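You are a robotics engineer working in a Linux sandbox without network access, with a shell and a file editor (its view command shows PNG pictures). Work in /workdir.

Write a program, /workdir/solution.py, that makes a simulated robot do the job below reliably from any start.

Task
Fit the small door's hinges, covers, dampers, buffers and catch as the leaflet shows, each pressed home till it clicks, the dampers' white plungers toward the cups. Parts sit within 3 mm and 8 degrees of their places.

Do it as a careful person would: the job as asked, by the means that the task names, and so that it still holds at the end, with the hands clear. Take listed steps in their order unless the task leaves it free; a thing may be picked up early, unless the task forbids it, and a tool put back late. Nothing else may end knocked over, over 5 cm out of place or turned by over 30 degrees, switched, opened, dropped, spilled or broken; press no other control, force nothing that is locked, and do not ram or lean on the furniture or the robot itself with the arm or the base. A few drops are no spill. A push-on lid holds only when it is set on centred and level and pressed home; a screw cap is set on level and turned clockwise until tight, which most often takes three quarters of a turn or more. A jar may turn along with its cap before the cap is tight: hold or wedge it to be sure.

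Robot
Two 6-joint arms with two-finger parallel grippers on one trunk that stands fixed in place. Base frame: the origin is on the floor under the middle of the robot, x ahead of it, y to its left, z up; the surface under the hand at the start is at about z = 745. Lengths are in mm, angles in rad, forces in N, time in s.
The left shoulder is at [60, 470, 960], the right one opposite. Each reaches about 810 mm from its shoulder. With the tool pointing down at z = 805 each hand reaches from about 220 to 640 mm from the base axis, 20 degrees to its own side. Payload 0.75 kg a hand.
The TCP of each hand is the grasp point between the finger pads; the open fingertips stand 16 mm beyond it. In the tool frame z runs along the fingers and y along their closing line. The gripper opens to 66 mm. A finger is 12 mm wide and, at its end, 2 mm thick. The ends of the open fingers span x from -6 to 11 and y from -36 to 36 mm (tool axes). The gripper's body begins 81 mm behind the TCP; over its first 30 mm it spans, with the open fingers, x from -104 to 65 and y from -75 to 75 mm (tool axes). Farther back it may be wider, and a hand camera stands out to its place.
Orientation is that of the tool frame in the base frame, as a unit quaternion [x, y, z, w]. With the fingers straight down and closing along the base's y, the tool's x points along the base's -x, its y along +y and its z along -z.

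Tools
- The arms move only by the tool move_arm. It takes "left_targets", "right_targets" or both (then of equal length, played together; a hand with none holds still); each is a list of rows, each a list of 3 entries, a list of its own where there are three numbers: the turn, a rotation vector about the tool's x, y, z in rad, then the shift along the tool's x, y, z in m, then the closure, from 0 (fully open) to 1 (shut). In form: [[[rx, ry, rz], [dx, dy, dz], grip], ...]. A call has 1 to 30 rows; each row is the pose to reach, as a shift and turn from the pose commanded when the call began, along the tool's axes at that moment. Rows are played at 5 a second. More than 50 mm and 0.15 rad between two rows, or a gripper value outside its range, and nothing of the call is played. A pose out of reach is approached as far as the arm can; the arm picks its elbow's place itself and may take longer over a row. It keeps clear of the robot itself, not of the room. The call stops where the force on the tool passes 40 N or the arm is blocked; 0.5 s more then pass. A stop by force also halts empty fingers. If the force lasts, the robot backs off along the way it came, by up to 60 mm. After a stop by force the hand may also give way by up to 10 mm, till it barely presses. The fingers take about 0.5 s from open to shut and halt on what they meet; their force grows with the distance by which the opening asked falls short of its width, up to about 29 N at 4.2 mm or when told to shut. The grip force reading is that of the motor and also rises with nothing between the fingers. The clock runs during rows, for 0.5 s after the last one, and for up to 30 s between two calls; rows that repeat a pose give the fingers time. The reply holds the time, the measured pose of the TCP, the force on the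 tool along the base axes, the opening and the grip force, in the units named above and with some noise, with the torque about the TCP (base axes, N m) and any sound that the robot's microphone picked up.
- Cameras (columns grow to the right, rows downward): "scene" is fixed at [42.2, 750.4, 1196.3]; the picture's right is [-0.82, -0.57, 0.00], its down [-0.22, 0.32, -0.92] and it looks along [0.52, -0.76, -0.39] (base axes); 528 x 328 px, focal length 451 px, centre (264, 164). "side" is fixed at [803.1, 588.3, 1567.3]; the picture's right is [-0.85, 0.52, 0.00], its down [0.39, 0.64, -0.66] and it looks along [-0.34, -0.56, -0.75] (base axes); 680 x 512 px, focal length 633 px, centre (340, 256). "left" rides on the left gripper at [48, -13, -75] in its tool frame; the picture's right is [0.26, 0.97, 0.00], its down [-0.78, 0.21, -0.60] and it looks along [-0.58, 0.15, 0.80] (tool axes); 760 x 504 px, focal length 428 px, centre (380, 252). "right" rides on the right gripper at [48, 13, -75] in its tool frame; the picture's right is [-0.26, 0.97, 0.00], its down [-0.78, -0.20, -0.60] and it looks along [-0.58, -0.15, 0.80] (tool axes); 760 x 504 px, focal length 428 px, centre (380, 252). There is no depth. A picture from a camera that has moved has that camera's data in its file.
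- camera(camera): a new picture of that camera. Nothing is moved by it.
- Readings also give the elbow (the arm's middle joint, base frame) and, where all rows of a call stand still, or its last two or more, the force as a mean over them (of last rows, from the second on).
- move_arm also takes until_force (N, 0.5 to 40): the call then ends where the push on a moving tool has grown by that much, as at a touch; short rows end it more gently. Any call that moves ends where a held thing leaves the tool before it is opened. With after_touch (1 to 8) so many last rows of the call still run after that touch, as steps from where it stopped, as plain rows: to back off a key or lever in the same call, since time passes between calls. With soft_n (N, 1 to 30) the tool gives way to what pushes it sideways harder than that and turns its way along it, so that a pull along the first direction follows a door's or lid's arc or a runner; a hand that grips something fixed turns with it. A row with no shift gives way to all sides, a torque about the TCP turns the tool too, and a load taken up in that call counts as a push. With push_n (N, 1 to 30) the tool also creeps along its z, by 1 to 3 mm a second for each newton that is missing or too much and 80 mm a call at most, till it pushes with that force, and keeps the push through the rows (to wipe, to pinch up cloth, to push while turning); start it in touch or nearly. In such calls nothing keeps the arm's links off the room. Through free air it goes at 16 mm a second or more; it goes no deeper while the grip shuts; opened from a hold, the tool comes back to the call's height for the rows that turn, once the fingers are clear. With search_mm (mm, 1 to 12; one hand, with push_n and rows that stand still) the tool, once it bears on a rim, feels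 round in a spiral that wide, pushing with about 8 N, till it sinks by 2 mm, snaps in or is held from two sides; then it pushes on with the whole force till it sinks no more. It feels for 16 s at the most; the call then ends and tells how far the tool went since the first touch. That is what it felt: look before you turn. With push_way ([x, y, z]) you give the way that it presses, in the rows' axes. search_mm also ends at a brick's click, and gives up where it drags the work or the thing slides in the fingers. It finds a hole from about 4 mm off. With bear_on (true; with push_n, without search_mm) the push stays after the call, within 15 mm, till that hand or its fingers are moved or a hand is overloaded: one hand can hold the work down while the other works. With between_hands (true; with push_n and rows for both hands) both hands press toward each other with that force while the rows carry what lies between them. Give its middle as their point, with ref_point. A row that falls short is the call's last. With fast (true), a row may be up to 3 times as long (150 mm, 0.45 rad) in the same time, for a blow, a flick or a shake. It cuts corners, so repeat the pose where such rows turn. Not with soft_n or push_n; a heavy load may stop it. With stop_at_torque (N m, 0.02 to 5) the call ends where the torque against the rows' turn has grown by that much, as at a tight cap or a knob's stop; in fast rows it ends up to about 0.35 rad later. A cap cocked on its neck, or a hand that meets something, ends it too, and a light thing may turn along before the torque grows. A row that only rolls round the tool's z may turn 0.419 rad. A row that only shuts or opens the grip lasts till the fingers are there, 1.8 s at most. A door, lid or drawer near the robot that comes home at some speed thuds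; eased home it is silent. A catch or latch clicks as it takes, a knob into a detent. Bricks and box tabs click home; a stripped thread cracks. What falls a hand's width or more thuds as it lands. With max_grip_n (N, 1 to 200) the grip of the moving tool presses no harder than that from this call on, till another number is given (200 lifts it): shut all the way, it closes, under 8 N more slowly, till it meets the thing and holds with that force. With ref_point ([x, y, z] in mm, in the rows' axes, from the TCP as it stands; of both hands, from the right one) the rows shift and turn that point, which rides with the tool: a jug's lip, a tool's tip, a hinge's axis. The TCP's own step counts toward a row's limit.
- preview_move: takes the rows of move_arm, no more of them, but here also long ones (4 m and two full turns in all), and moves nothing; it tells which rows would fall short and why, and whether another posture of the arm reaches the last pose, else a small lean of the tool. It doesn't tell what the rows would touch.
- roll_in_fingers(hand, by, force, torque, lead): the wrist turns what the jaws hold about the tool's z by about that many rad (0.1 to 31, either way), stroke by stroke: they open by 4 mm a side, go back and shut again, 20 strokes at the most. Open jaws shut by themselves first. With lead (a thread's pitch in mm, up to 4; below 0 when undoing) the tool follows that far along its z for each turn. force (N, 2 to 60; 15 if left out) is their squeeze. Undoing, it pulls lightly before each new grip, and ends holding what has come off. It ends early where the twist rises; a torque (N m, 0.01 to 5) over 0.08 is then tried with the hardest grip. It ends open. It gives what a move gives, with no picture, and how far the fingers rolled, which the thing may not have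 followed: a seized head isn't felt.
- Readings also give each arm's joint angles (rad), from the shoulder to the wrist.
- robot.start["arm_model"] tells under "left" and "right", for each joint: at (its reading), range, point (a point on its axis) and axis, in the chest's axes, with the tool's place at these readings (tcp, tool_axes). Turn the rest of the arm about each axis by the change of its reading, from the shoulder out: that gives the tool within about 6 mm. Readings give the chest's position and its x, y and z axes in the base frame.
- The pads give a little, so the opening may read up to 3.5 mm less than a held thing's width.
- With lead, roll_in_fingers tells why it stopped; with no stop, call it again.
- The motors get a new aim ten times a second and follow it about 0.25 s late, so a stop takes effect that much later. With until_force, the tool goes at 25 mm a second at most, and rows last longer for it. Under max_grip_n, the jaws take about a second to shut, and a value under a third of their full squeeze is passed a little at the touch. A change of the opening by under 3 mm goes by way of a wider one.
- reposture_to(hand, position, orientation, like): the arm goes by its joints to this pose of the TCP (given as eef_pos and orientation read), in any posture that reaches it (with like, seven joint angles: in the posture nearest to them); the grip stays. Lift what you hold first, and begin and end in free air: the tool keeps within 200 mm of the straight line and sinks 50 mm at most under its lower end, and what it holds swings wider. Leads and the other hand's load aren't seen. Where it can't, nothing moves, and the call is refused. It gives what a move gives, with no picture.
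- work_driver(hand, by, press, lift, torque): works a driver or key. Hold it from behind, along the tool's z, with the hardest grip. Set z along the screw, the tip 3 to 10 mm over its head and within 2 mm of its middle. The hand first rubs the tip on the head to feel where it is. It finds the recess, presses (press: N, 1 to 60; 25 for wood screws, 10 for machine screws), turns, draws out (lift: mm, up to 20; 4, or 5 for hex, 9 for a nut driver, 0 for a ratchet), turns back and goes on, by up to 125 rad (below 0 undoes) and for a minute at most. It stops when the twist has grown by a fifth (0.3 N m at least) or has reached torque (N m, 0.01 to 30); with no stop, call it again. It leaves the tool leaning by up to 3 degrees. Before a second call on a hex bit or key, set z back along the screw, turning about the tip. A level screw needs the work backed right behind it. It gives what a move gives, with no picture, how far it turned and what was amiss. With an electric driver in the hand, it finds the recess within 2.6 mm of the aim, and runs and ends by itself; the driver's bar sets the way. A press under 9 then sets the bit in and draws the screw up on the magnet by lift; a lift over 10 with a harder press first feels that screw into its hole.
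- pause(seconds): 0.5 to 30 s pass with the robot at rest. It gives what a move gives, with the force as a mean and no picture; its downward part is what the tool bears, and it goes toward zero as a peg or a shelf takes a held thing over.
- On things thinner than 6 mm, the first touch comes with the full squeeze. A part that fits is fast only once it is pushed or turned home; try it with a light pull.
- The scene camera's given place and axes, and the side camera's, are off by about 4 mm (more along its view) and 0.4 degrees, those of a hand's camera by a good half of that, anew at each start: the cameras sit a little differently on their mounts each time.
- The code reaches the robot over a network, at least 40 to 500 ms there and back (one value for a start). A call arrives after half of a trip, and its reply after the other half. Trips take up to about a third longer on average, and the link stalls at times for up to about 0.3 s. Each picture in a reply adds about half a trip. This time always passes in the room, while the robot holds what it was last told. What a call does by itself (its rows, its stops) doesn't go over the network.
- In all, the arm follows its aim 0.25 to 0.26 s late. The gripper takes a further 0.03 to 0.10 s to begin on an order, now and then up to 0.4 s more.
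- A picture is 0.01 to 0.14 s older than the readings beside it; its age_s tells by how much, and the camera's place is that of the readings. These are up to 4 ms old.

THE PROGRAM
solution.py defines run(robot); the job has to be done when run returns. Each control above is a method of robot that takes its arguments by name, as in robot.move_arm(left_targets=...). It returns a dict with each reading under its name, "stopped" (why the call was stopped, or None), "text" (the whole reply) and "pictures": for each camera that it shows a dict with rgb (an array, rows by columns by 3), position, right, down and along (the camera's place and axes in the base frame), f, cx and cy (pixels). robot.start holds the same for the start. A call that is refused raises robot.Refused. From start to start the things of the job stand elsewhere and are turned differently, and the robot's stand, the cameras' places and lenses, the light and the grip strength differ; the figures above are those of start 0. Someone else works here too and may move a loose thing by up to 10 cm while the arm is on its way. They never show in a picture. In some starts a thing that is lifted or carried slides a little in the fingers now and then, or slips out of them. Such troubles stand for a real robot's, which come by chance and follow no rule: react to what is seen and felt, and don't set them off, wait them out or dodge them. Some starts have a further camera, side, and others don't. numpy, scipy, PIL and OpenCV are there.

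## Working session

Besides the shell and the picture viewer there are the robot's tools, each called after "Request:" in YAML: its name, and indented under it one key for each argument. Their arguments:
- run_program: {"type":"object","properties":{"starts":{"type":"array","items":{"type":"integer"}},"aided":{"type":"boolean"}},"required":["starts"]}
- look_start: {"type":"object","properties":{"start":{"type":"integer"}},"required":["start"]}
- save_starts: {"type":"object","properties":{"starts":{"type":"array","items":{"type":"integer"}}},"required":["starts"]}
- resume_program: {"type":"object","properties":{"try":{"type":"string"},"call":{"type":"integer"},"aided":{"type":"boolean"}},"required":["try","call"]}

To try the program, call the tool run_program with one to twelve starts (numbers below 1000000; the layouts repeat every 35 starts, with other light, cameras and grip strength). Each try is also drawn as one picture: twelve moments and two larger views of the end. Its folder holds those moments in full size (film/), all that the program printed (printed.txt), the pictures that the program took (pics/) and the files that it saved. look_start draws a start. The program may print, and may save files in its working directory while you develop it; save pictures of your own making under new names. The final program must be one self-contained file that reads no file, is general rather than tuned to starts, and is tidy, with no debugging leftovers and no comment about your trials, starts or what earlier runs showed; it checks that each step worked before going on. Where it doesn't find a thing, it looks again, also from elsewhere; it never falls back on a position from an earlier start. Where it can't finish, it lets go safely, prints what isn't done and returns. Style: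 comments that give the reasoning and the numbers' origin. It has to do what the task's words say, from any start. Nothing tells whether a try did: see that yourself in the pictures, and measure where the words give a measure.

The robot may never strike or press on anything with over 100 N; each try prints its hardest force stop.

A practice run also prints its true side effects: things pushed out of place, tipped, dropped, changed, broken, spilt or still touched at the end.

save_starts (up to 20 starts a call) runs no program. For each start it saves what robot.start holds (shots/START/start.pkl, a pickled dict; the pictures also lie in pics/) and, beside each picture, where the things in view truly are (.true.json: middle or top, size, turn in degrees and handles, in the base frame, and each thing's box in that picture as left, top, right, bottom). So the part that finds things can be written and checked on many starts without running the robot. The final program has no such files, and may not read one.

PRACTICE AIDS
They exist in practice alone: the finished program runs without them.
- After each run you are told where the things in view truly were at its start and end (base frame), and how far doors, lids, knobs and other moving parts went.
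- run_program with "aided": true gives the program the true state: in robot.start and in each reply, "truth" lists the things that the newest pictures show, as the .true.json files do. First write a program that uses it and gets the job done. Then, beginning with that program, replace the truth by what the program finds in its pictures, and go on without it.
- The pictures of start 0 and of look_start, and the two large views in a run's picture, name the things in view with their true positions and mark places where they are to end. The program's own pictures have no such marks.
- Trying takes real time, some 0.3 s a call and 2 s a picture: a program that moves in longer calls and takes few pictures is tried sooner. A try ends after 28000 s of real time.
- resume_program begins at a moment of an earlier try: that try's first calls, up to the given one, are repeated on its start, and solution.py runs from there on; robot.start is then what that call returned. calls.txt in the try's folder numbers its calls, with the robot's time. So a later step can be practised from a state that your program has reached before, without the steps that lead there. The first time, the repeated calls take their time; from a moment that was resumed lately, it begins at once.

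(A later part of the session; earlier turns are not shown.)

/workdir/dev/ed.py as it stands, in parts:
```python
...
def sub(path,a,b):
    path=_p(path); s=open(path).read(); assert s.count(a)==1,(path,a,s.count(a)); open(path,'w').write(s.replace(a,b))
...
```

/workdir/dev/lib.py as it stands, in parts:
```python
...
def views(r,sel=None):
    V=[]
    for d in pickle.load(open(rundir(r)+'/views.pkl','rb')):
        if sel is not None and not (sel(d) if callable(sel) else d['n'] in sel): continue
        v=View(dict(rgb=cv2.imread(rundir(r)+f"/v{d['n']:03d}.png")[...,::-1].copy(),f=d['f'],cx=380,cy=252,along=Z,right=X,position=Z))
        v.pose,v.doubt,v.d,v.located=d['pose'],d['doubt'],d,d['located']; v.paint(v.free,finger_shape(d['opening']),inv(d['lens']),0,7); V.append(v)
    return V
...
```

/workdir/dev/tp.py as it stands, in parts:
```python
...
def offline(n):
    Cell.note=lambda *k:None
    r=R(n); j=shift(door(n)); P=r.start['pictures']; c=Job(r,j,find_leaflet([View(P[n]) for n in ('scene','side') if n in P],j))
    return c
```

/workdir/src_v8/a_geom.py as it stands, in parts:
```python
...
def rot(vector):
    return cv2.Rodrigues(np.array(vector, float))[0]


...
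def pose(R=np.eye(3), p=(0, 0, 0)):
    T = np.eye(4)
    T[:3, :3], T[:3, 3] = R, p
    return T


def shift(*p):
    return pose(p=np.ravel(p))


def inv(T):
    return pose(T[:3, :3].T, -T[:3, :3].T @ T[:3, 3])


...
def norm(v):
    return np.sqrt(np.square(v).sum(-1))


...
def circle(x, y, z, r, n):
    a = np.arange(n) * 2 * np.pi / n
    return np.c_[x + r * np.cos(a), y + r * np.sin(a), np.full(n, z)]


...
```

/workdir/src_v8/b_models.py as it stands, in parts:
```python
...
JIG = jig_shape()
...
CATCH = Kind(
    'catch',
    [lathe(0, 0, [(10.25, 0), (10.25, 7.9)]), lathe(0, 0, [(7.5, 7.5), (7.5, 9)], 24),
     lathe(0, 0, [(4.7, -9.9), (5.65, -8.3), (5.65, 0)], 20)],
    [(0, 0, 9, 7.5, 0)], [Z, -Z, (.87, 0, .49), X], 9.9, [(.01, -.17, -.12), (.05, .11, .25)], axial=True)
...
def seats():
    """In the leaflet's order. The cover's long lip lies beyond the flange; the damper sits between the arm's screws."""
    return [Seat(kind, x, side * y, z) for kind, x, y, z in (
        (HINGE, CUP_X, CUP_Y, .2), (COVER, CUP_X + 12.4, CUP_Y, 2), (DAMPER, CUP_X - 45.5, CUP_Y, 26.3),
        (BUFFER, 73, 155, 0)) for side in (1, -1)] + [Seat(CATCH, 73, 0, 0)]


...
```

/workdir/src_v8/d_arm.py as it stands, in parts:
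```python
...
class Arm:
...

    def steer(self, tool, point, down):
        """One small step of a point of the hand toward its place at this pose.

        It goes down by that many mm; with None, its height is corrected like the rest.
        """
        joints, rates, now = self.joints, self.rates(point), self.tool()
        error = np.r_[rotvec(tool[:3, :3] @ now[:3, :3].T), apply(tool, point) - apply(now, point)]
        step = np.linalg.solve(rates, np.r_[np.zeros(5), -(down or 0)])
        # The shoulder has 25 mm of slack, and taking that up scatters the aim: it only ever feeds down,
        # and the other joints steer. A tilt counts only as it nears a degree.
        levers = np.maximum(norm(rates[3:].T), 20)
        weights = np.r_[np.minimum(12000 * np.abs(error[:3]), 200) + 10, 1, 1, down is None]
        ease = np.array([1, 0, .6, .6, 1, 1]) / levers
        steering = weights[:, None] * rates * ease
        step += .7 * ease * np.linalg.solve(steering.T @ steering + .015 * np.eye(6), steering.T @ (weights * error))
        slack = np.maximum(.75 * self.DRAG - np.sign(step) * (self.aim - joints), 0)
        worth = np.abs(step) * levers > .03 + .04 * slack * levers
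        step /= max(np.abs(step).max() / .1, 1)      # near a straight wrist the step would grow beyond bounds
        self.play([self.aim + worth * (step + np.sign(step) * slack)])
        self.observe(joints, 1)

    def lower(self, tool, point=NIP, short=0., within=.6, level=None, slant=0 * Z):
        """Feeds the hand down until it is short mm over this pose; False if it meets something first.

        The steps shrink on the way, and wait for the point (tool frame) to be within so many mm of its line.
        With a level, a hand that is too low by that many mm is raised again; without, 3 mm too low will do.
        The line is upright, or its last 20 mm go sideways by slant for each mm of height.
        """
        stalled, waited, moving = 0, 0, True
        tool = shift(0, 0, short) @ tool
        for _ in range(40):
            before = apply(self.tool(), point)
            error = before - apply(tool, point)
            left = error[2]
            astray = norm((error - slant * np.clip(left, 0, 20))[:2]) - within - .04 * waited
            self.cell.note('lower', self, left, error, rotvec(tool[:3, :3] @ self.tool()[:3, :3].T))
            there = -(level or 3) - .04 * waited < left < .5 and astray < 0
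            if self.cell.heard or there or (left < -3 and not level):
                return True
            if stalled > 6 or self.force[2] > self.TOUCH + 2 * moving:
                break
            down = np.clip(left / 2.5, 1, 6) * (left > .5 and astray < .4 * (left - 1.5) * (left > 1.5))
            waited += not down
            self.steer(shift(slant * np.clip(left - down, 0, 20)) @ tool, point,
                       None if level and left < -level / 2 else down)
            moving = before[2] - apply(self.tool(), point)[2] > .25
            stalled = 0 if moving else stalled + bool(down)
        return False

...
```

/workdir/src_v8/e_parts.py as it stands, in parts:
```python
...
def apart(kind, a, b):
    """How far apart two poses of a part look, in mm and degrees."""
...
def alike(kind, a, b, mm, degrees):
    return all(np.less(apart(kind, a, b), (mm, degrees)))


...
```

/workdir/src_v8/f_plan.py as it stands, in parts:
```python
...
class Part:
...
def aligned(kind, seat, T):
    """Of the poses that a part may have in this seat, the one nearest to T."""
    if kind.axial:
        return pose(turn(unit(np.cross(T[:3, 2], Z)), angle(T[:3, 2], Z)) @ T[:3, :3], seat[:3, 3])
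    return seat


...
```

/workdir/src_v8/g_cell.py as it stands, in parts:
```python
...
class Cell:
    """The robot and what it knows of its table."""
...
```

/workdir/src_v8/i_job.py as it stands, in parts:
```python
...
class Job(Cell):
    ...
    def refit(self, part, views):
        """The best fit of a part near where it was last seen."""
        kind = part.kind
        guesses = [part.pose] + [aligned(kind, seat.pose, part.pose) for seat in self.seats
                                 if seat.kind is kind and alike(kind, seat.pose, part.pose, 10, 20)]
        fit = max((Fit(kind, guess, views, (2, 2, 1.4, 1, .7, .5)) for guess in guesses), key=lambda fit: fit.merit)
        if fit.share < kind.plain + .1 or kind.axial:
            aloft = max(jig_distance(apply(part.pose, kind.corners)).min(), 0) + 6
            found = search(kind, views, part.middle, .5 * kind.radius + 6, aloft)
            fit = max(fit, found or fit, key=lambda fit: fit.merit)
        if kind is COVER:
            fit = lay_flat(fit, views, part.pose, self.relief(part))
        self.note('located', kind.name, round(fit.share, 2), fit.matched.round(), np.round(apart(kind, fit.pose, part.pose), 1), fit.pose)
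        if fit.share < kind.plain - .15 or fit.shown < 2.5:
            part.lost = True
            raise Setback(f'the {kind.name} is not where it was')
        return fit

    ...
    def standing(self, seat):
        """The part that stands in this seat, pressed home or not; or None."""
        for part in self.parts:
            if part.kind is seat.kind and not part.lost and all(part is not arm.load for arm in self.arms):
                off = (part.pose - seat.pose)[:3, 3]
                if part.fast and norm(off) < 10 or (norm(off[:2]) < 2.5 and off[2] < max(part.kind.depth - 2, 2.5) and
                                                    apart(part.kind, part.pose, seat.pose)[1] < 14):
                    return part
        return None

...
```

View /workdir/v/a.png

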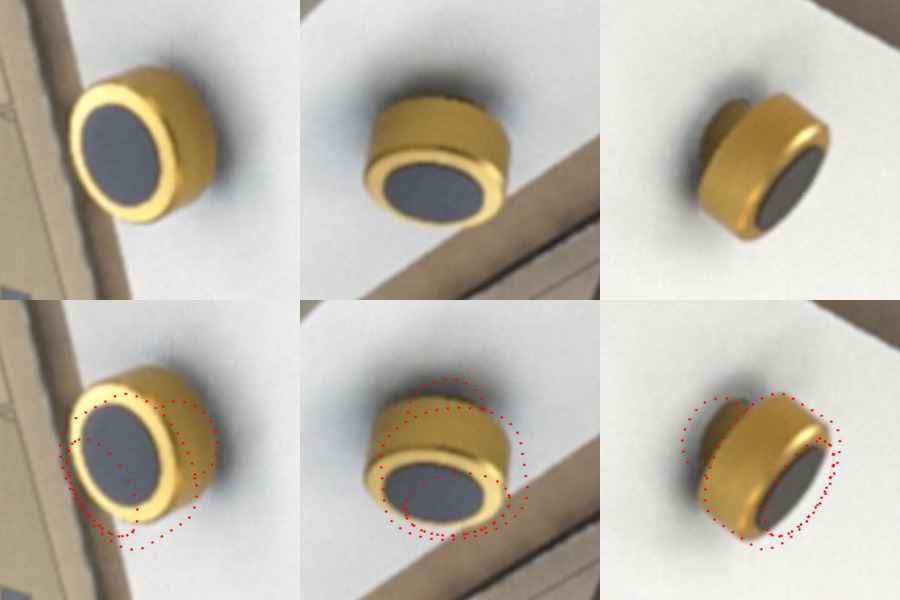

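```bash
cd /workdir/dev; cat > /tmp/s/e6.py <<'E'
from ed import *
sub('i_job','''        guesses = [part.pose] + [aligned(kind, seat.pose, part.pose) for seat in self.seats
                                 if seat.kind is kind and alike(kind, seat.pose, part.pose, 10, 20)]
''','''        guesses = [part.pose]
        for seat in self.seats:      # near a seat it may be home, or stand cocked in it
            if seat.kind is kind and alike(kind, seat.pose, part.pose, 10, 30):
                home = aligned(kind, seat.pose, part.pose)
                guesses += [home] + [home @ shift(0, 0, 3) @ pose(rot(tilt)) for tilt in circle(0, 0, 0, .25, 6)]
''')
sub('i_job','''                if part.fast and norm(off) < 10 or (norm(off[:2]) < 2.5 and off[2] < max(part.kind.depth - 2, 2.5) and
                                                    apart(part.kind, part.pose, seat.pose)[1] < 14):
                    return part
''','''                entered = norm(off[:2]) < 2.5 and off[2] < max(part.kind.depth - 2, 2.5)
                straight = apart(part.kind, part.pose, seat.pose)[1] < (25 if part.kind.axial else 14)
                if (part.fast and norm(off) < 10) or (entered and straight):
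                    return part
''')
sub('d_arm','def steer(self, tool, point, down):','def steer(self, tool, point, down, aside):')
sub('d_arm','It goes down by that many mm; with None, its height is corrected like the rest.','It also goes aside, and down by that many mm; with None, its height is corrected like the rest.')
sub('d_arm','np.r_[np.zeros(5), -(down or 0)])','np.r_[np.zeros(3), aside - (down or 0) * Z])')
sub('d_arm','''            astray = norm((error - slant * np.clip(left, 0, 20))[:2]) - within - .04 * waited
''','''            beside = slant * np.clip(left, 0, 20)
            astray = norm((error - beside)[:2]) - within - .04 * waited
''')
sub('d_arm','''            self.steer(shift(slant * np.clip(left - down, 0, 20)) @ tool, point,
                       None if level and left < -level / 2 else down)
''','''            self.steer(shift(beside) @ tool, point, None if level and left < -level / 2 else down,
                       slant * np.clip(left - down, 0, 20) - beside)
''')
E
PYTHONPATH=. python3 /tmp/s/e6.py; cd ..; cat > /tmp/s/t14.py <<'E'
from tp import *
import dbg
V=views((39,138),[103,104,105]); 
for v in V: v.blockers=[(JIG,inv(v.pose))]
c=offline(33); Cell.note=dbg.note; p=Part(CATCH,shift(71.4,-.3,2.1)); c.parts=[p]
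f=c.refit(p,V); p.pose=f.pose; print(apart(CATCH,p.pose,c.seats[-1].pose),c.standing(c.seats[-1]) is p)
E
/tmp/r.sh /tmp/s/t14.py; cat src/a_geom.py src/b_models.py
```

```text
 * located catch 0.89 [70. 66. 58.] [ 1.9 14.4] [72.18 -1.39  3.46] deg [ 10.1 -10.3   0.4]
(np.float64(3.7880876906238896), np.float64(14.375555638584489)) True
import contextlib
import itertools

import cv2
import numpy as np
from scipy.spatial import ConvexHull

HANDS = ('left', 'right')
X, Y, Z = np.eye(3)


# ---------------------------------------------------------------- geometry

def rot(vector):
    return cv2.Rodrigues(np.array(vector, float))[0]


def turn(axis, degrees):
    return rot(np.asarray(axis) * np.radians(degrees))


def rotvec(R):
    return cv2.Rodrigues(np.ascontiguousarray(R))[0].ravel()


def pose(R=np.eye(3), p=(0, 0, 0)):
    T = np.eye(4)
    T[:3, :3], T[:3, 3] = R, p
    return T


def shift(*p):
    return pose(p=np.ravel(p))


def inv(T):
    return pose(T[:3, :3].T, -T[:3, :3].T @ T[:3, 3])


def twist(x):
    """Pose from six numbers: a rotation vector, then a shift."""
    return pose(rot(x[:3]), x[3:])


def untwist(T):
    return np.r_[rotvec(T[:3, :3]), T[:3, 3]]


def adjoint(T):
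    """Carries a small twist from T's own frame into its parent frame."""
    A = np.zeros((6, 6))
    A[:3, :3] = A[3:, 3:] = T[:3, :3]
    A[3:, :3] = np.cross(T[:3, 3], T[:3, :3].T).T
    return A


def apply(T, points):
    """Carries points by a pose, or by each of a stack of poses."""
    return points @ np.swapaxes(T[..., :3, :3], -1, -2) + (T[:3, 3] if T.ndim == 2 else T[..., None, :3, 3])


def norm(v):
    return np.sqrt(np.square(v).sum(-1))


def unit(v):
    return v / np.maximum(norm(v), 1e-9)[..., None]


def angle(a, b):
    return np.degrees(np.arccos(np.clip(unit(a) @ unit(b), -1, 1)))


def spread(degrees, mm):
    """Covariance of a twist; each argument is one number or three."""
    return np.diag(np.r_[np.radians(degrees) * np.ones(3), mm * np.ones(3)] ** 2)


def frame(z, x):
    """Rotation with this z axis and its x axis as near to x as can be."""
    z = unit(np.array(z, float))
    y = unit(np.cross(z, x))
    return np.c_[np.cross(y, z), y, z]


def box(x0, x1, y0, y1, z0, z1):
    return np.array(list(itertools.product((x0, x1), (y0, y1), (z0, z1))), float)


def circle(x, y, z, r, n):
    a = np.arange(n) * 2 * np.pi / n
    return np.c_[x + r * np.cos(a), y + r * np.sin(a), np.full(n, z)]


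def sphere(n):
    """n evenly spread directions."""
    z, a = np.linspace(1, -1, 2 * n + 1)[1::2], np.arange(n) * np.pi * (3 - 5 ** .5)
    return np.c_[np.sqrt(1 - z * z) * np.cos(a), np.sqrt(1 - z * z) * np.sin(a), z]


def lathe(x, y, profile, n=32):
    return np.vstack([circle(x, y, z, r, n) for r, z in profile])


def rounded(x0, x1, y0, y1, z0, z1, r, flat=False):
    """Corner points of a box with rounded edges (flat: only the upright ones)."""
    ways = [(1, 0, 0), (0, 1, 0), (1, 1, 0), (2.4, 1, 0), (1, 2.4, 0)]
    if not flat:
        ways += [(0, 0, 1), (1, 0, 1), (0, 1, 1), (1, 1, 1), (2.4, 0, 1), (1, 0, 2.4), (0, 1, 2.4), (0, 2.4, 1)]
    low, high = np.array([[x0, y0, z0], [x1, y1, z1]], float)
    half = (high - low) / 2 - [r, r, 0 if flat else r] + r * unit(np.array(ways, float))
    return np.vstack([(low + high) / 2 + sign * half for sign in box(-1, 1, -1, 1, -1, 1)])


class Shape:
    """Convex solids, and the edges that a camera sees on them.

    An edge sample is a row of 13: its point, its step along the edge, the way
    toward its brighter side (or 0), the side it is seen from (or 0), its weight.
    """

    def __init__(self):
        self.solids, self.planes, self.outlined = [], [], []
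        self.marks = np.zeros((0, 13))

    def solid(self, points, outlined=False):
        hull = ConvexHull(points)
        distinct = np.unique(hull.equations.round(3), axis=0, return_index=True)[1]
        self.solids.append(points[hull.vertices])
        self.planes.append(hull.equations[distinct])
        if outlined:
            self.outlined.append(self.solids[-1])

    def line(self, a, b, bright=(0, 0, 0), seen=(0, 0, 0), step=2.5, weight=1.):
        a, b = np.array(a, float), np.array(b, float)
        n = max(2, int(norm(b - a) / step))
        points = a + (np.arange(n)[:, None] + .5) / n * (b - a)
        rest = np.tile(np.r_[(b - a) / n, bright, seen, weight], (n, 1))
        self.marks = np.r_[self.marks, np.c_[points, rest]]

    def ring(self, x, y, z, r, bright=1):
        n = int(8 + 1.8 * r)
        out = circle(0, 0, 0, 1, n)
        along = np.cross(Z, out) * 2 * np.pi * r / n
        self.marks = np.r_[self.marks, np.c_[out * r + [x, y, z], along, out * bright, 0 * out, np.ones(n)]]

    def skin(self):
        """Points under 1 mm apart on the solids' surfaces."""
        found = []
        for corners, planes in zip(self.solids, self.planes):
            sides = [np.linspace(a, b, int((b - a) / .9) + 2) for a, b in zip(corners.min(0), corners.max(0))]
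            grid = np.stack(np.meshgrid(*sides), -1).reshape(-1, 3)
            depth = -(grid @ planes[:, :3].T + planes[:, 3]).max(1)
            found.append(grid[(depth > -.2) & (depth < .7)])
        return np.vstack(found)

    def hides(self, points, eye, slack=.25):
        """Which sight lines from the points to the eye pass through a solid."""
        hidden = np.zeros(len(points), bool)
        ray = eye - points
        length2 = np.square(ray).sum(1)
        for corners, planes in zip(self.solids, self.planes):
            middle = corners.mean(0)
            t = np.clip(((middle - points) * ray).sum(1) / length2, 0, 1)
            near = norm(points + t[:, None] * ray - middle) < norm(corners - middle).max()
            i = np.nonzero(near & ~hidden)[0]
            if len(i):
                rate = ray[i] @ planes[:, :3].T + 1e-9
                t = -(points[i] @ planes[:, :3].T + planes[:, 3] + slack) / rate
                hidden[i] = np.where(rate < 0, t, 0).max(1, initial=0) < np.where(rate > 0, t, 1).min(1)
        return hidden

    def edges(self, T, focal, spacing):
        """Edge samples for the shape at pose T in a camera's frame."""
        eye = inv(T)[:3, 3]
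        rows = [self.marks[((eye - self.marks[:, :3]) * self.marks[:, 9:12]).sum(1) >= 0]]
        for corners in self.outlined:
            seen = apply(T, corners)
            if seen[:, 2].min() < 8:
                continue
            flat = focal * seen[:, :2] / seen[:, 2:]
            first = cv2.convexHull(flat.astype('f4'), returnPoints=False)[:, 0]
            second = np.roll(first, -1)
            length = norm(flat[second] - flat[first])
            ends = np.r_[0, np.cumsum(length)]
            n = max(8, int(ends[-1] / spacing))
            at = (np.arange(n) + .5) * ends[-1] / n
            j = np.searchsorted(ends, at) - 1
            way = (corners[second[j]] - corners[first[j]]) / length[j, None]
            points = corners[first[j]] + way * (at - ends[j])[:, None]
            rows.append(np.c_[points, way * ends[-1] / n, np.zeros((n, 6)), np.ones(n)])
        return np.vstack(rows)


# ------------------------------------------------------------------ models
# All sizes were measured from hand-camera pictures. The jig's frame has its
# origin in the middle of the door's top, x away from the robot and z up.

TABLE, BOARD = -31., -19.
CUP_X, CUP_Y = -72.5, 110.
JIG_BLOCKS = [(-95, 95, -180, 180, 0), (59, 89, -260, -230, -7)] + [
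    (x0, x1, side * y - half, side * y + half, top) for side in (-1, 1) for x0, x1, y, half, top in (
        (-94, -42.1, 245, 36, -6),            # hinge nest
        (-145.6, -134.2, 245, 8, 6),          # rest for the hinge's arm
        (-107.7, -68.3, 325, 8.3, -8),        # damper rail
        (-20, 3.8, 325, 12, -9))]             # buffer block
BOARD_BOX = (-172, 105.4, -359.4, 359.4, TABLE, BOARD)
JIG_BOXES = [b[:4] + (BOARD, b[4]) for b in JIG_BLOCKS] + [BOARD_BOX] + [
    (*sorted((sx * 61, sx * 103.7)), *sorted((sy * 146, sy * 190.7)), BOARD, -9.2)   # corner blocks
    for sx in (-1, 1) for sy in (-1, 1)] + [
    (12, 22, y - 24, y + 24, BOARD, -9.8) for y in (-245, 245)]                      # cover rails
# x, distance from the middle line, top and radius; the catch's block (x = 74) is on the right side only.
JIG_HOLES = [(CUP_X, CUP_Y, 0, 17.5), (-63, 87.5, 0, 4.1), (-63, 132.5, 0, 4.1), (73, 155, 0, 3.7), (73, 0, 0, 5.6),
             (-68.1, 245, -6, 18.1), (-58.6, 222.5, -6, 4.75), (-58.6, 267.5, -6, 4.75), (-8.1, 325, -9, 4.2),
             (74, 245, -7, 6.2)]
# The holes that a part may lie in: x, y, radius and floor.
WIDE_HOLES = [(CUP_X, CUP_Y, 17.5, -12.5), (-68.1, 245, 18.1, BOARD)]


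def jig_shape():
    shape = Shape()
    for size in JIG_BOXES:
        shape.solid(box(*size))

    def rim(x0, x1, y0, y1, z):
        corners = np.array([[x0, y0, z], [x1, y0, z], [x1, y1, z], [x0, y1, z]], float)
        return [(a, b, np.cross(unit(b - a), Z)) for a, b in zip(corners, np.roll(corners, -1, 0))]

    for block in JIG_BLOCKS:
        for a, b, out in rim(*block):
            shape.line(a, b, -out, step=3)
    for a, b, out in rim(*BOARD_BOX[:4], BOARD):
        shape.line(a, b, out, -out, 6, .5)
        shape.line(a, b, -out, out, 6, .5)
    for a, b, out in rim(-42.8, 42.8, -128, 128, 0):      # the door's sunk panel
        shape.line(a, b, out, -out, 4, .5)
    for x, y, z, r in JIG_HOLES:
        for side in {y, -y} if x != 74 else {-y}:
            shape.ring(x, side, z, r)
    for s in (-1, 1):
        for t in (-1, 1):
            corner = [t * 103.7, s * 190.7, -9.2]
            shape.line([t * 103.7, s * 146, -9.2], corner, -t * X)
            shape.line([t * 61, s * 190.7, -9.2], corner, -s * Y)
    return shape


JIG = jig_shape()
FINGER_TIP = 15.      # how far the fingers reach along the tool's z
NIP = np.array([3.6, 0, FINGER_TIP])      # the middle of the fingertips


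def finger_section(z):
    """A finger is a wedge: its x range, and its inner and outer y, at this tool z."""
    back = FINGER_TIP - z
    return -1.4 - .355 * back, 8.6 + .198 * back, -.26 + .1 * back, 1.57 + .45 * back


def finger_shape(opening):
    shape = Shape()
    for s in (-1, 1):
        def corners(z):
            x0, x1, inner, outer = finger_section(z)
            return np.array([[x, s * (opening / 2 + y), z] for y in (inner, outer) for x in (x0, x1)])

        tip, root = corners(FINGER_TIP), corners(-37)
        shape.solid(np.r_[tip, corners(-62)])
        shape.solid(lathe(17.5, -52, [(11, s * (opening / 2 + y)) for y in (5, 30)], 12)[:, [0, 2, 1]])
        shape.line(tip[0], tip[1], Z, step=1)
        shape.line(tip[1], tip[3], Z)
        shape.line(tip[0], root[0], -X, -s * Y, 1.8)
        shape.line(tip[3], root[3], s * Y, step=1.8)
        shape.line(tip[1], root[1], seen=-s * Y, weight=.5)
        for x in (9.27, -9.77):       # the window in the inner face
            shape.line([2.5, s * (opening / 2 + 1.5), -2.8], [x, root[0, 1], -37], seen=-s * Y, weight=.5)
    return shape


def leaflet_shape():
    """The card's outline and printed grid; its frame lies in its face, at the middle of its foot."""
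    shape = Shape()
    for s in (-1, 1):
        for y, low, high in ((210, 5, 307), (201, 14, 275), (100.5, 14, 275), (0, 14, 275)):
            for t in (-1, 1):
                shape.line([0, t * y, low], [0, t * y, high], s * Y, step=10)
        for half, z in ((210, 5), (201, 14), (201, 144.5), (201, 275), (210, 307)):
            shape.line([0, -half, z], [0, half, z], s * Z, step=10)
    return shape


class Kind:
    """A kind of part. Its frame has z up and z = 0 where it bears on its seat.

    rests are the directions that point up when it lies still; depth is how far it enters its seat;
    plain is the share of its outline that pictures show at the least (the hinge mirrors its surroundings);
    tint is its colour against the board's (see View.tints), and how much that varies.
    """

    def __init__(self, name, solids, rings, rests, depth, tint, plain=.7, axial=False):
        self.name, self.depth, self.plain, self.axial = name, depth, plain, axial
        self.tint, self.tint_spread = np.array(tint)
        self.shape = Shape()
        for points in solids:
            self.shape.solid(points, outlined=True)
        for ring in rings:
            self.shape.ring(*ring)
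        self.corners, self.skin = np.vstack(self.shape.solids), self.shape.skin()
        self.middle = (self.corners.min(0) + self.corners.max(0)) / 2
        self.radius = norm(self.corners - self.middle).max()
        self.rests = unit(np.array(rests, float))
        # The attitudes that a search tries: the usual rests, and all others 15 degrees apart.
        ups = [turn(Y, tilt)[2] for tilt in range(15, 180, 15)] if axial else sphere(180)
        self.turns = np.array([turn(Z, yaw) @ frame(up, [1, .01, .02]).T
                               for up in np.r_[self.rests, ups] for yaw in range(0, 360, 15)])
        self.templates = None

    def outlines(self, directions):
        """For each direction of view: 64 edge points about the middle, and their tangents."""
        ways = sphere(240)
        if self.templates is None:
            self.templates = []
            for way in ways:
                T = inv(pose(frame(-way, [1, .01, .02]), self.middle + 250 * way))
                rows = self.shape.edges(T, 250, self.radius / 25)
                rows = rows[~self.shape.hides(rows[:, :3], inv(T)[:3, 3])]
                length = np.cumsum(norm(np.cross(rows[:, 3:6], way)))
                self.templates.append(rows[np.searchsorted(length, (np.arange(64) + .5) / 64 * length[-1]), :6])
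            self.templates = np.array(self.templates) - np.r_[self.middle, 0, 0, 0]
        rows = self.templates[(directions @ ways.T).argmax(1)]
        return rows[..., :3], rows[..., 3:]


# The hinge's origin is the middle of its cup; its arm runs toward -x.
HINGE = Kind(
    'hinge',
    [lathe(0, 0, [(16.5, -11.5), (17.3, -10), (17.3, 0)]), rounded(1.1, 17.55, -31, 31, 0, 1.5, 4.6, flat=True),
     rounded(-77.8, -6.85, -8.85, 8.85, 12, 25.8, 1.5), rounded(-10, -3, -6, 6, -5, 21, 2.5)] +
    [lathe(9.5, y, [(2.9, -10.4), (3.9, -8.4), (3.9, 0)], 16) for y in (-22.5, 22.5)],
    [(9.5, -22.5, 1.5, 3.25), (9.5, 22.5, 1.5, 3.25), (-70.5, 0, 25.8, 4.15, 0), (-20.5, 0, 25.8, 4.15, 0)],
    [(.36, 0, .93), (0, 0, 1), (.52, 0, .86)], 11.5, [(-.09, .1, .13), (.06, .07, .2)], .55)
# The cover has a lip under each end and under one long side, which hook over the hinge's flange.
COVER = Kind(
    'cover',
    [rounded(-8.35, 8.35, -33.85, 33.85, 0, 5.6, 1.8), box(6.3, 8.4, -32, 32, -1.5, .3)] +
    [box(-8.4, 8.4, s * 31.9, s * 34, -1.5, .3) for s in (-1, 1)],
    [], [Z, -Z], 1.5, [(-.14, .22, -.3), (.04, .05, .12)])
# The damper's plunger points along +x; two skirts clasp the hinge's arm.
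DAMPER = Kind(
    'damper',
    [rounded(-20, 20, -12.2, 12.2, 0, 13.2, 3),
     lathe(0, 7.75, [(3.7, 19), (3.7, 31), (2.9, 32)], 16)[:, [2, 0, 1]]] +
    [np.array([[x, s * y, z] for x in (-13.8, 13.8)
               for y, z in ((12.2, 2), (12.2, -7.8), (10.6, -7.8), (9.5, -5.3), (9.5, 2))]) for s in (-1, 1)],
    [], [Z, -Z, Y, -Y, X], 7.8, [(-.14, .19, .18), (.04, .05, .18)])
BUFFER = Kind(
    'buffer',
    [lathe(0, 0, [(6.73, 0), (6.73, 8.1), (5.4, 9.5)]), lathe(0, 0, [(2.7, -8), (3.7, -6.7), (3.7, 0)], 20)],
    [], [Z, -Z, X], 8, [(.16, -.04, -.33), (.04, .05, .16)], axial=True)
CATCH = Kind(
    'catch',
    [lathe(0, 0, [(10.25, 0), (10.25, 7.9)]), lathe(0, 0, [(7.5, 7.5), (7.5, 9)], 24),
     lathe(0, 0, [(4.7, -9.9), (5.65, -8.3), (5.65, 0)], 20)],
    [(0, 0, 9, 7.5, 0)], [Z, -Z, (.87, 0, .49), X], 9.9, [(.01, -.17, -.12), (.05, .11, .25)], axial=True)


class Seat:
    """Where a part belongs."""

    def __init__(self, kind, x, y, z):
        self.kind, self.pose, self.tries = kind, shift(x, y, z), 0
        self.name = ('the left ' if y > 0 else 'the right ' if y < 0 else 'the ') + kind.name


def seats():
    """In the leaflet's order. The cover's long lip lies beyond the flange; the damper sits between the arm's screws."""
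    return [Seat(kind, x, side * y, z) for kind, x, y, z in (
        (HINGE, CUP_X, CUP_Y, .2), (COVER, CUP_X + 12.4, CUP_Y, 2), (DAMPER, CUP_X - 45.5, CUP_Y, 26.3),
        (BUFFER, 73, 155, 0)) for side in (1, -1)] + [Seat(CATCH, 73, 0, 0)]


def box_distance(points, boxes):
    """Signed distance from each point to the nearest of these boxes."""
    low, high = boxes[:, 0::2], boxes[:, 1::2]
    over = np.maximum(low - points[:, None], points[:, None] - high)
    return (norm(np.maximum(over, 0)) + np.minimum(over.max(2), 0)).min(1, initial=1e3)


def jig_distance(points):
    """Signed distance from each point to the jig and the table; only the four wide holes count."""
    boxes = np.array(JIG_BOXES)
    near = ((boxes[:, 0::2] < points.max(0) + 15) & (boxes[:, 1::2] > points.min(0) - 15)).all(1)
    distance = np.minimum(box_distance(points, boxes[near]), points[:, 2] - TABLE)
    for x, y, r, floor in WIDE_HOLES:
        inside = r - np.hypot(points[:, 0] - x, np.abs(points[:, 1]) - y)
        distance = np.maximum(distance, np.minimum(inside, points[:, 2] - floor))
    return distance
```

```bash
cd /workdir; cat src/c_view.py
```

```text
# ---------------------------------------------------------------- pictures

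def robust(residual, scale):
    return 1 / (1 + (residual / scale) ** 2) ** 2


class View:
    """One picture, with the camera's pose in the jig's frame and that pose's covariance."""

    SPACING = 4.      # pixels between edge samples that count as independent

    def __init__(self, picture):
        self.rgb, self.focal = picture['rgb'], picture['f']
        self.centre = np.array([picture['cx'], picture['cy']]) - .5
        self.image = cv2.GaussianBlur(self.rgb.astype('f4'), (0, 0), .7)
        self.free = np.zeros(self.rgb.shape[:2], 'u1')      # pixels that may be measured
        self.free[4:-4, 4:-4] = 1
        self.pose = pose(frame(picture['along'], picture['right']), picture['position'])
        self.doubt = spread(.5, 5)
        self.blockers = []       # (shape, pose in the camera's frame) of what may stand in the way
        self.slopes = self.scenery = None

    def pixels(self, points):
        return self.focal * points[..., :2] / np.maximum(points[..., 2:], 1e-3) + self.centre

    def project(self, points):
        return self.pixels(apply(inv(self.pose), points))

    def ray(self, pixel):
        return self.pose[:3, :3] @ unit(np.r_[pixel - self.centre, self.focal])

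    def usable(self, pixels):
        height, width = self.free.shape
        return self.free[np.clip(pixels[..., 1] + .5, 0, height - 1).astype(int),
                         np.clip(pixels[..., 0] + .5, 0, width - 1).astype(int)] > 0

    def paint(self, canvas, shape, T, value=1, margin=0, to_canvas=lambda pixels: pixels):
        """Fills the outline of the shape, which stands at T in the camera's frame."""
        for corners in shape.solids:
            seen = apply(T, corners)
            if seen[:, 2].min() > 1:
                hull = cv2.convexHull((to_canvas(self.pixels(seen)) * 8).astype('i4'))
                cv2.fillConvexPoly(canvas, hull, value, cv2.LINE_8, 3)
                if margin:
                    cv2.polylines(canvas, [hull], True, value, 2 * margin, cv2.LINE_8, 3)

    def samples(self, shape, T, blockers=()):
        """The edge samples in sight: point, pixel, normal, whether that points to the bright side, weight."""
        rows = shape.edges(T, self.focal, self.SPACING)
        seen = apply(T, rows[:, :3])
        rows = rows[(seen[:, 2] > 10) & self.usable(self.pixels(seen))]
        rows = rows[~shape.hides(rows[:, :3], inv(T)[:3, 3])]
        for other, place in blockers:
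            rows = rows[~other.hides(apply(inv(place) @ T, rows[:, :3]), inv(place)[:3, 3], -.4)]
        seen = apply(T, rows[:, :3])
        pixel = self.pixels(seen)
        along = (self.pixels(seen + .01 * rows[:, 3:6] @ T[:3, :3].T) - pixel) * 100
        bright = self.pixels(seen + .01 * rows[:, 6:9] @ T[:3, :3].T) - pixel
        normal = unit(along[:, ::-1] * [1, -1])
        normal[(bright * normal).sum(1) < 0] *= -1
        weight = rows[:, 12] * np.minimum(norm(along) / self.SPACING, 1)
        return seen, pixel, normal, rows[:, 6:9].any(1), weight

    def find_edges(self, pixel, normal, signed, reach):
        """Offset along each normal to the likeliest edge within about reach pixels, and its contrast."""
        per_pixel = 2 if reach < 5 else 1
        steps = np.arange(-int(reach + 2.5) * per_pixel, int(reach + 2.5) * per_pixel + 1) / per_pixel
        spots = (pixel[:, None] + steps[:, None] * normal[:, None]).astype('f4')
        aside = (normal[:, ::-1] * [1, -1]).astype('f4')[:, None]
        colour = sum(cv2.remap(self.image, spots + d * aside, None, cv2.INTER_LINEAR,
                               borderMode=cv2.BORDER_REPLICATE) for d in (-1.2, 0, 1.2)) / 3
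        change = (colour[:, 2 * per_pixel:] - colour[:, :-2 * per_pixel]) / 2
        grey = change.mean(2)
        tint = 1.2 * norm(change - grey[..., None])
        contrast = np.where(signed[:, None] & (grey < 0), tint * (grey > -tint), np.hypot(grey, tint))
        contrast *= self.usable(spots[:, per_pixel:-per_pixel])
        before, here, after = contrast[:, :-2], contrast[:, 1:-1], contrast[:, 2:]
        steps = steps[per_pixel + 1:-per_pixel - 1]
        merit = ((here >= before) & (here > after)) * here / (here + 6) * np.exp(-.5 * (steps / (.8 * reach)) ** 2)
        best = np.arange(len(pixel)), merit.argmax(1)
        a, b, c = before[best], here[best], after[best]
        peak = np.clip(.5 * (a - c) / np.minimum(a - 2 * b + c, -1e-6), -.5, .5)
        return steps[best[1]] + peak / per_pixel, b * (merit[best] > 0)

    def measure(self, shape, T, reach, blockers=()):
        """Linear equations for a twist of the shape in the camera's frame.

        Gives their rows, their right sides (pixels), their weights, and the
        weight that they would have in all if every edge were found.
        """
        seen, pixel, normal, signed, weight = self.samples(shape, T, blockers)
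        if len(seen) == 0:
            return np.zeros((0, 6)), np.zeros(0), np.zeros(0), 0.
        offset, contrast = self.find_edges(pixel, normal, signed, reach)
        rate = np.c_[normal, -(normal * seen[:, :2]).sum(1) / seen[:, 2]] * self.focal / seen[:, 2:]
        return np.c_[np.cross(seen, rate), rate], offset, weight * contrast ** 2 / (contrast ** 2 + 9), weight.sum()

    def glance(self, seen, normal, weight):
        """Rough match of edge samples in many placings at once (placings x samples x 3)."""
        if self.slopes is None:
            grey = cv2.resize(self.image.mean(2), None, fx=.5, fy=.5, interpolation=cv2.INTER_AREA)
            free = cv2.resize(self.free.astype('f4'), grey.shape[::-1]) > .99
            gx, gy = cv2.Scharr(grey, -1, 1, 0) / 32, cv2.Scharr(grey, -1, 0, 1) / 32
            size = np.hypot(gx, gy) + 1e-6
            self.slopes = []
            for way in np.arange(12) * np.pi / 6:
                match = np.maximum((gx * np.cos(way) + gy * np.sin(way)) / size, 0) ** 8 * free / (1 + 36 / size ** 2)
                match = cv2.GaussianBlur(cv2.dilate(match.astype('f4'), np.ones((3, 3))), (0, 0), 1.5)
                self.slopes.append((match - .7 * cv2.blur(match, (25, 25))) * free)
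            self.slopes = np.array(self.slopes)
        pixel = np.clip(self.pixels(seen) / 2 + .25, 0, np.array(self.slopes.shape[:0:-1]) - 1).astype(int)
        way = np.round(np.arctan2(normal[:, 1], normal[:, 0]) * 6 / np.pi).astype(int) % 12
        return self.slopes[way, pixel[..., 1], pixel[..., 0]] @ weight

    def backdrop(self):
        """At half size: which face of the bare jig or table lies behind each pixel, and where they show edges."""
        if self.scenery is None:
            rows, columns = np.mgrid[.5:self.free.shape[0]:2, .5:self.free.shape[1]:2]
            rays = np.dstack([columns - self.centre[0], rows - self.centre[1], np.full(rows.shape, self.focal)])
            rays, eye = rays @ self.pose[:3, :3].T + 1e-6, self.pose[:3, 3]
            depth = (TABLE - eye[2]) / np.minimum(rays[..., 2], -1)
            rates, face = (1 / rays).astype('f4').transpose(2, 0, 1).copy(), np.zeros(rows.shape, 'u1')
            for i, size in enumerate(JIG_BOXES):
                ends = [[rate * np.float32(end - at) for end in size[2 * k:2 * k + 2]]
                        for k, (rate, at) in enumerate(zip(rates, eye))]
                entries = np.array([np.minimum(*pair) for pair in ends])
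                entry = entries.max(0)
                hit = (entry > 0) & (entry < depth) & (entry < np.min([np.maximum(*pair) for pair in ends], 0))
                depth[hit], face[hit] = entry[hit], 3 * i + 1 + entries[:, hit].argmax(0)
            ground = eye + depth[..., None] * rays
            x, y = ground[..., 0], np.abs(ground[..., 1])
            face[(np.abs(x) < 42.8) & (y < 128) & (ground[..., 2] > -1)] = 255
            lines = cv2.morphologyEx(face, cv2.MORPH_GRADIENT, np.ones((3, 3))) > 0
            for i, (hx, hy, top, r) in enumerate(JIG_HOLES):
                out = np.where(np.abs(ground[..., 2] - top) < .5, np.hypot(x - hx, y - hy) - r, 99)
                lines |= (out < 2 * depth) & (out > (-2 if r > 9 else -r))
                face[out < 0] = 254 - i
            self.scenery = face, lines
        return self.scenery

    def tints(self):
        """At half size: each pixel's tint against the board, against its own backdrop, and where that can be told.

        A tint is three logarithms, of red over green, blue over green and green, so a colour cast drops out.
        """
        face, lines = self.backdrop()
        tint = np.log(cv2.resize(self.image, face.shape[::-1], interpolation=cv2.INTER_AREA) + 15)
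        tint = tint @ np.array([[1, 0, 0], [-1, -1, 1], [0, 1, 0]], 'f4')
        plain = ~lines & (cv2.resize(self.free.astype('f4'), face.shape[::-1]) > .99)
        usual = np.zeros((256, 3), 'f4')
        for k in np.unique(face[plain]):
            usual[k] = np.median(tint[plain & (face == k)], 0)
        odd = (tint - usual[face]) * plain[..., None]
        odd -= (cv2.medianBlur(np.clip(odd * 100 + 128, 0, 255).astype('u1'), 41) - 128.) / 100
        return tint - usual[3 * len(JIG_BLOCKS) + 3], odd, plain

    def crop(self, image, point, size, mm):
        """A square of a picture-sized (or half-sized) image round a point, at this many mm per pixel."""
        seen = apply(inv(self.pose), point)
        part = image.shape[1] / self.free.shape[1]
        scale = mm * self.focal / seen[2] * part
        corner = (self.pixels(seen) + .5) * part - .5 - scale * (size - 1) / 2
        if scale > 1.3:
            image = cv2.GaussianBlur(image, (0, 0), .4 * scale)
        return cv2.warpAffine(image, np.c_[np.eye(2) * scale, corner], (size, size),
                              flags=cv2.INTER_LINEAR | cv2.WARP_INVERSE_MAP), scale

    def settle(self, shape, first, expected, doubt, reaches):
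        """Fits the camera's pose to a shape, from a first guess and with a prior.

        Gives the weight of the edges that matched, their share of all, the pose,
        and the information that the picture alone holds about it.
        """
        prior, camera = np.linalg.inv(doubt), first
        for reach in reaches:
            rows, offset, weight, total = self.measure(shape, inv(camera), reach)
            error, step = untwist(inv(camera) @ expected), np.zeros(6)
            for scale in (1, .6, .4):
                weighted = rows.T * (.5 * weight * robust(offset - rows @ step, max(scale * reach, .9)))
                step = np.linalg.solve(weighted @ rows + prior, weighted @ offset - prior @ error)
            camera = camera @ inv(twist(step))
        matched = weight @ np.exp(-.5 * ((offset - rows @ step) / .8) ** 2)
        return matched, matched / max(total, 1), camera, weighted @ rows

    def locate(self, doubt):
        """Fits the camera to the jig. While its pose is in much doubt, many turns of it are tried."""
        blur = np.sqrt(doubt.diagonal()[:3].max() + doubt.diagonal()[3:].max() / 250 ** 2)
        guesses, reaches = [self.pose], (6, 4, 2, 2)
        seen, _, normal, _, weight = self.samples(JIG, inv(self.pose))
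        if blur * self.focal > 3 and len(seen) > 20:
            few = slice(None, None, max(1, len(seen) // 250))
            side = np.arange(-10, 11) * min(.012, blur / 3.5)
            turns = np.array(list(itertools.product(side, side, side[1::3])))
            score = self.glance(np.array([seen[few] @ rot(t).T for t in turns]), normal[few], weight[few])
            reaches = (12, 8) + reaches
            for _ in range(6 if blur > .015 else 2):
                best = turns[score.argmax()]
                score[np.abs((turns - best) * [1, 1, .4]).max(1) < .025] = -np.inf
                guesses.append(self.pose @ pose(rot(-best)))
        return max((self.settle(JIG, g, self.pose, doubt, reaches) for g in guesses), key=lambda fit: fit[0])


def find_jig(views):
    """The jig's pose in the base frame, from the fixed cameras (to about 10 mm), or None."""
    # Wherever both arms can work on it, on a table at the height that the task gives.
    middle = np.array([570, 0, 745 - TABLE])
    grid = np.array(list(itertools.product(range(-150, 151, 5), range(-220, 221, 5), [0])))
    guesses = []
    for yaw in range(-12, 13, 3):
        score = 0
        for view in views:
            seen, _, normal, _, weight = view.samples(JIG, inv(view.pose) @ pose(turn(Z, yaw), middle))
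            few = slice(None, None, max(1, len(seen) // 300))
            if len(seen):
                score = score + view.glance(seen[few] + (grid @ view.pose[:3, :3])[:, None], normal[few], weight[few])
        guesses.append((np.max(score), pose(turn(Z, yaw), middle + grid[np.argmax(score)])))
    best = 0, None
    for _, jig in sorted(guesses, key=lambda guess: -guess[0])[:3]:
        fits = [v.settle(JIG, inv(jig) @ v.pose, inv(jig) @ v.pose, spread(1, 12), (6, 4, 3, 2, 2)) for v in views]
        matched = np.array([fit[0] for fit in fits])
        if matched.sum() > max(best[0], 40):
            # The jig lies flat, so only its turn about the upright is kept.
            found = [untwist(view.pose @ inv(fit[2])) for view, fit in zip(views, fits)]
            best = matched.sum(), twist(matched @ found / matched.sum() * [0, 0, 1, 1, 1, 1])
    return best[1]


def find_leaflet(views, jig):
    """The pose of the leaflet's face in the jig's frame, or None. It leans back by 30 degrees behind the board."""
    card, best = leaflet_shape(), (0, None)
    for view in views:
        view.pose = view.settle(JIG, inv(jig) @ view.pose, inv(jig) @ view.pose, spread(1, 12), (6, 4, 3, 2, 2))[2]
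    grid = np.array(list(itertools.product(range(-40, 61, 3), range(-150, 151, 3), [0])))
    for yaw in range(-10, 11, 2):
        face, score = pose(turn(Z, yaw) @ turn(Y, 30), [145, 0, TABLE]), np.zeros(len(grid))
        for view in views:
            seen, _, normal, _, weight = view.samples(card, inv(view.pose) @ face)
            if (inv(face) @ view.pose)[0, 3] < -300:
                score += view.glance(seen[::3] + (grid @ view.pose[:3, :3])[:, None], normal[::3], weight[::3])
        if score.max() > max(best[0], 2):
            best = score.max(), shift(grid[score.argmax()]) @ face
    return best[1]
```

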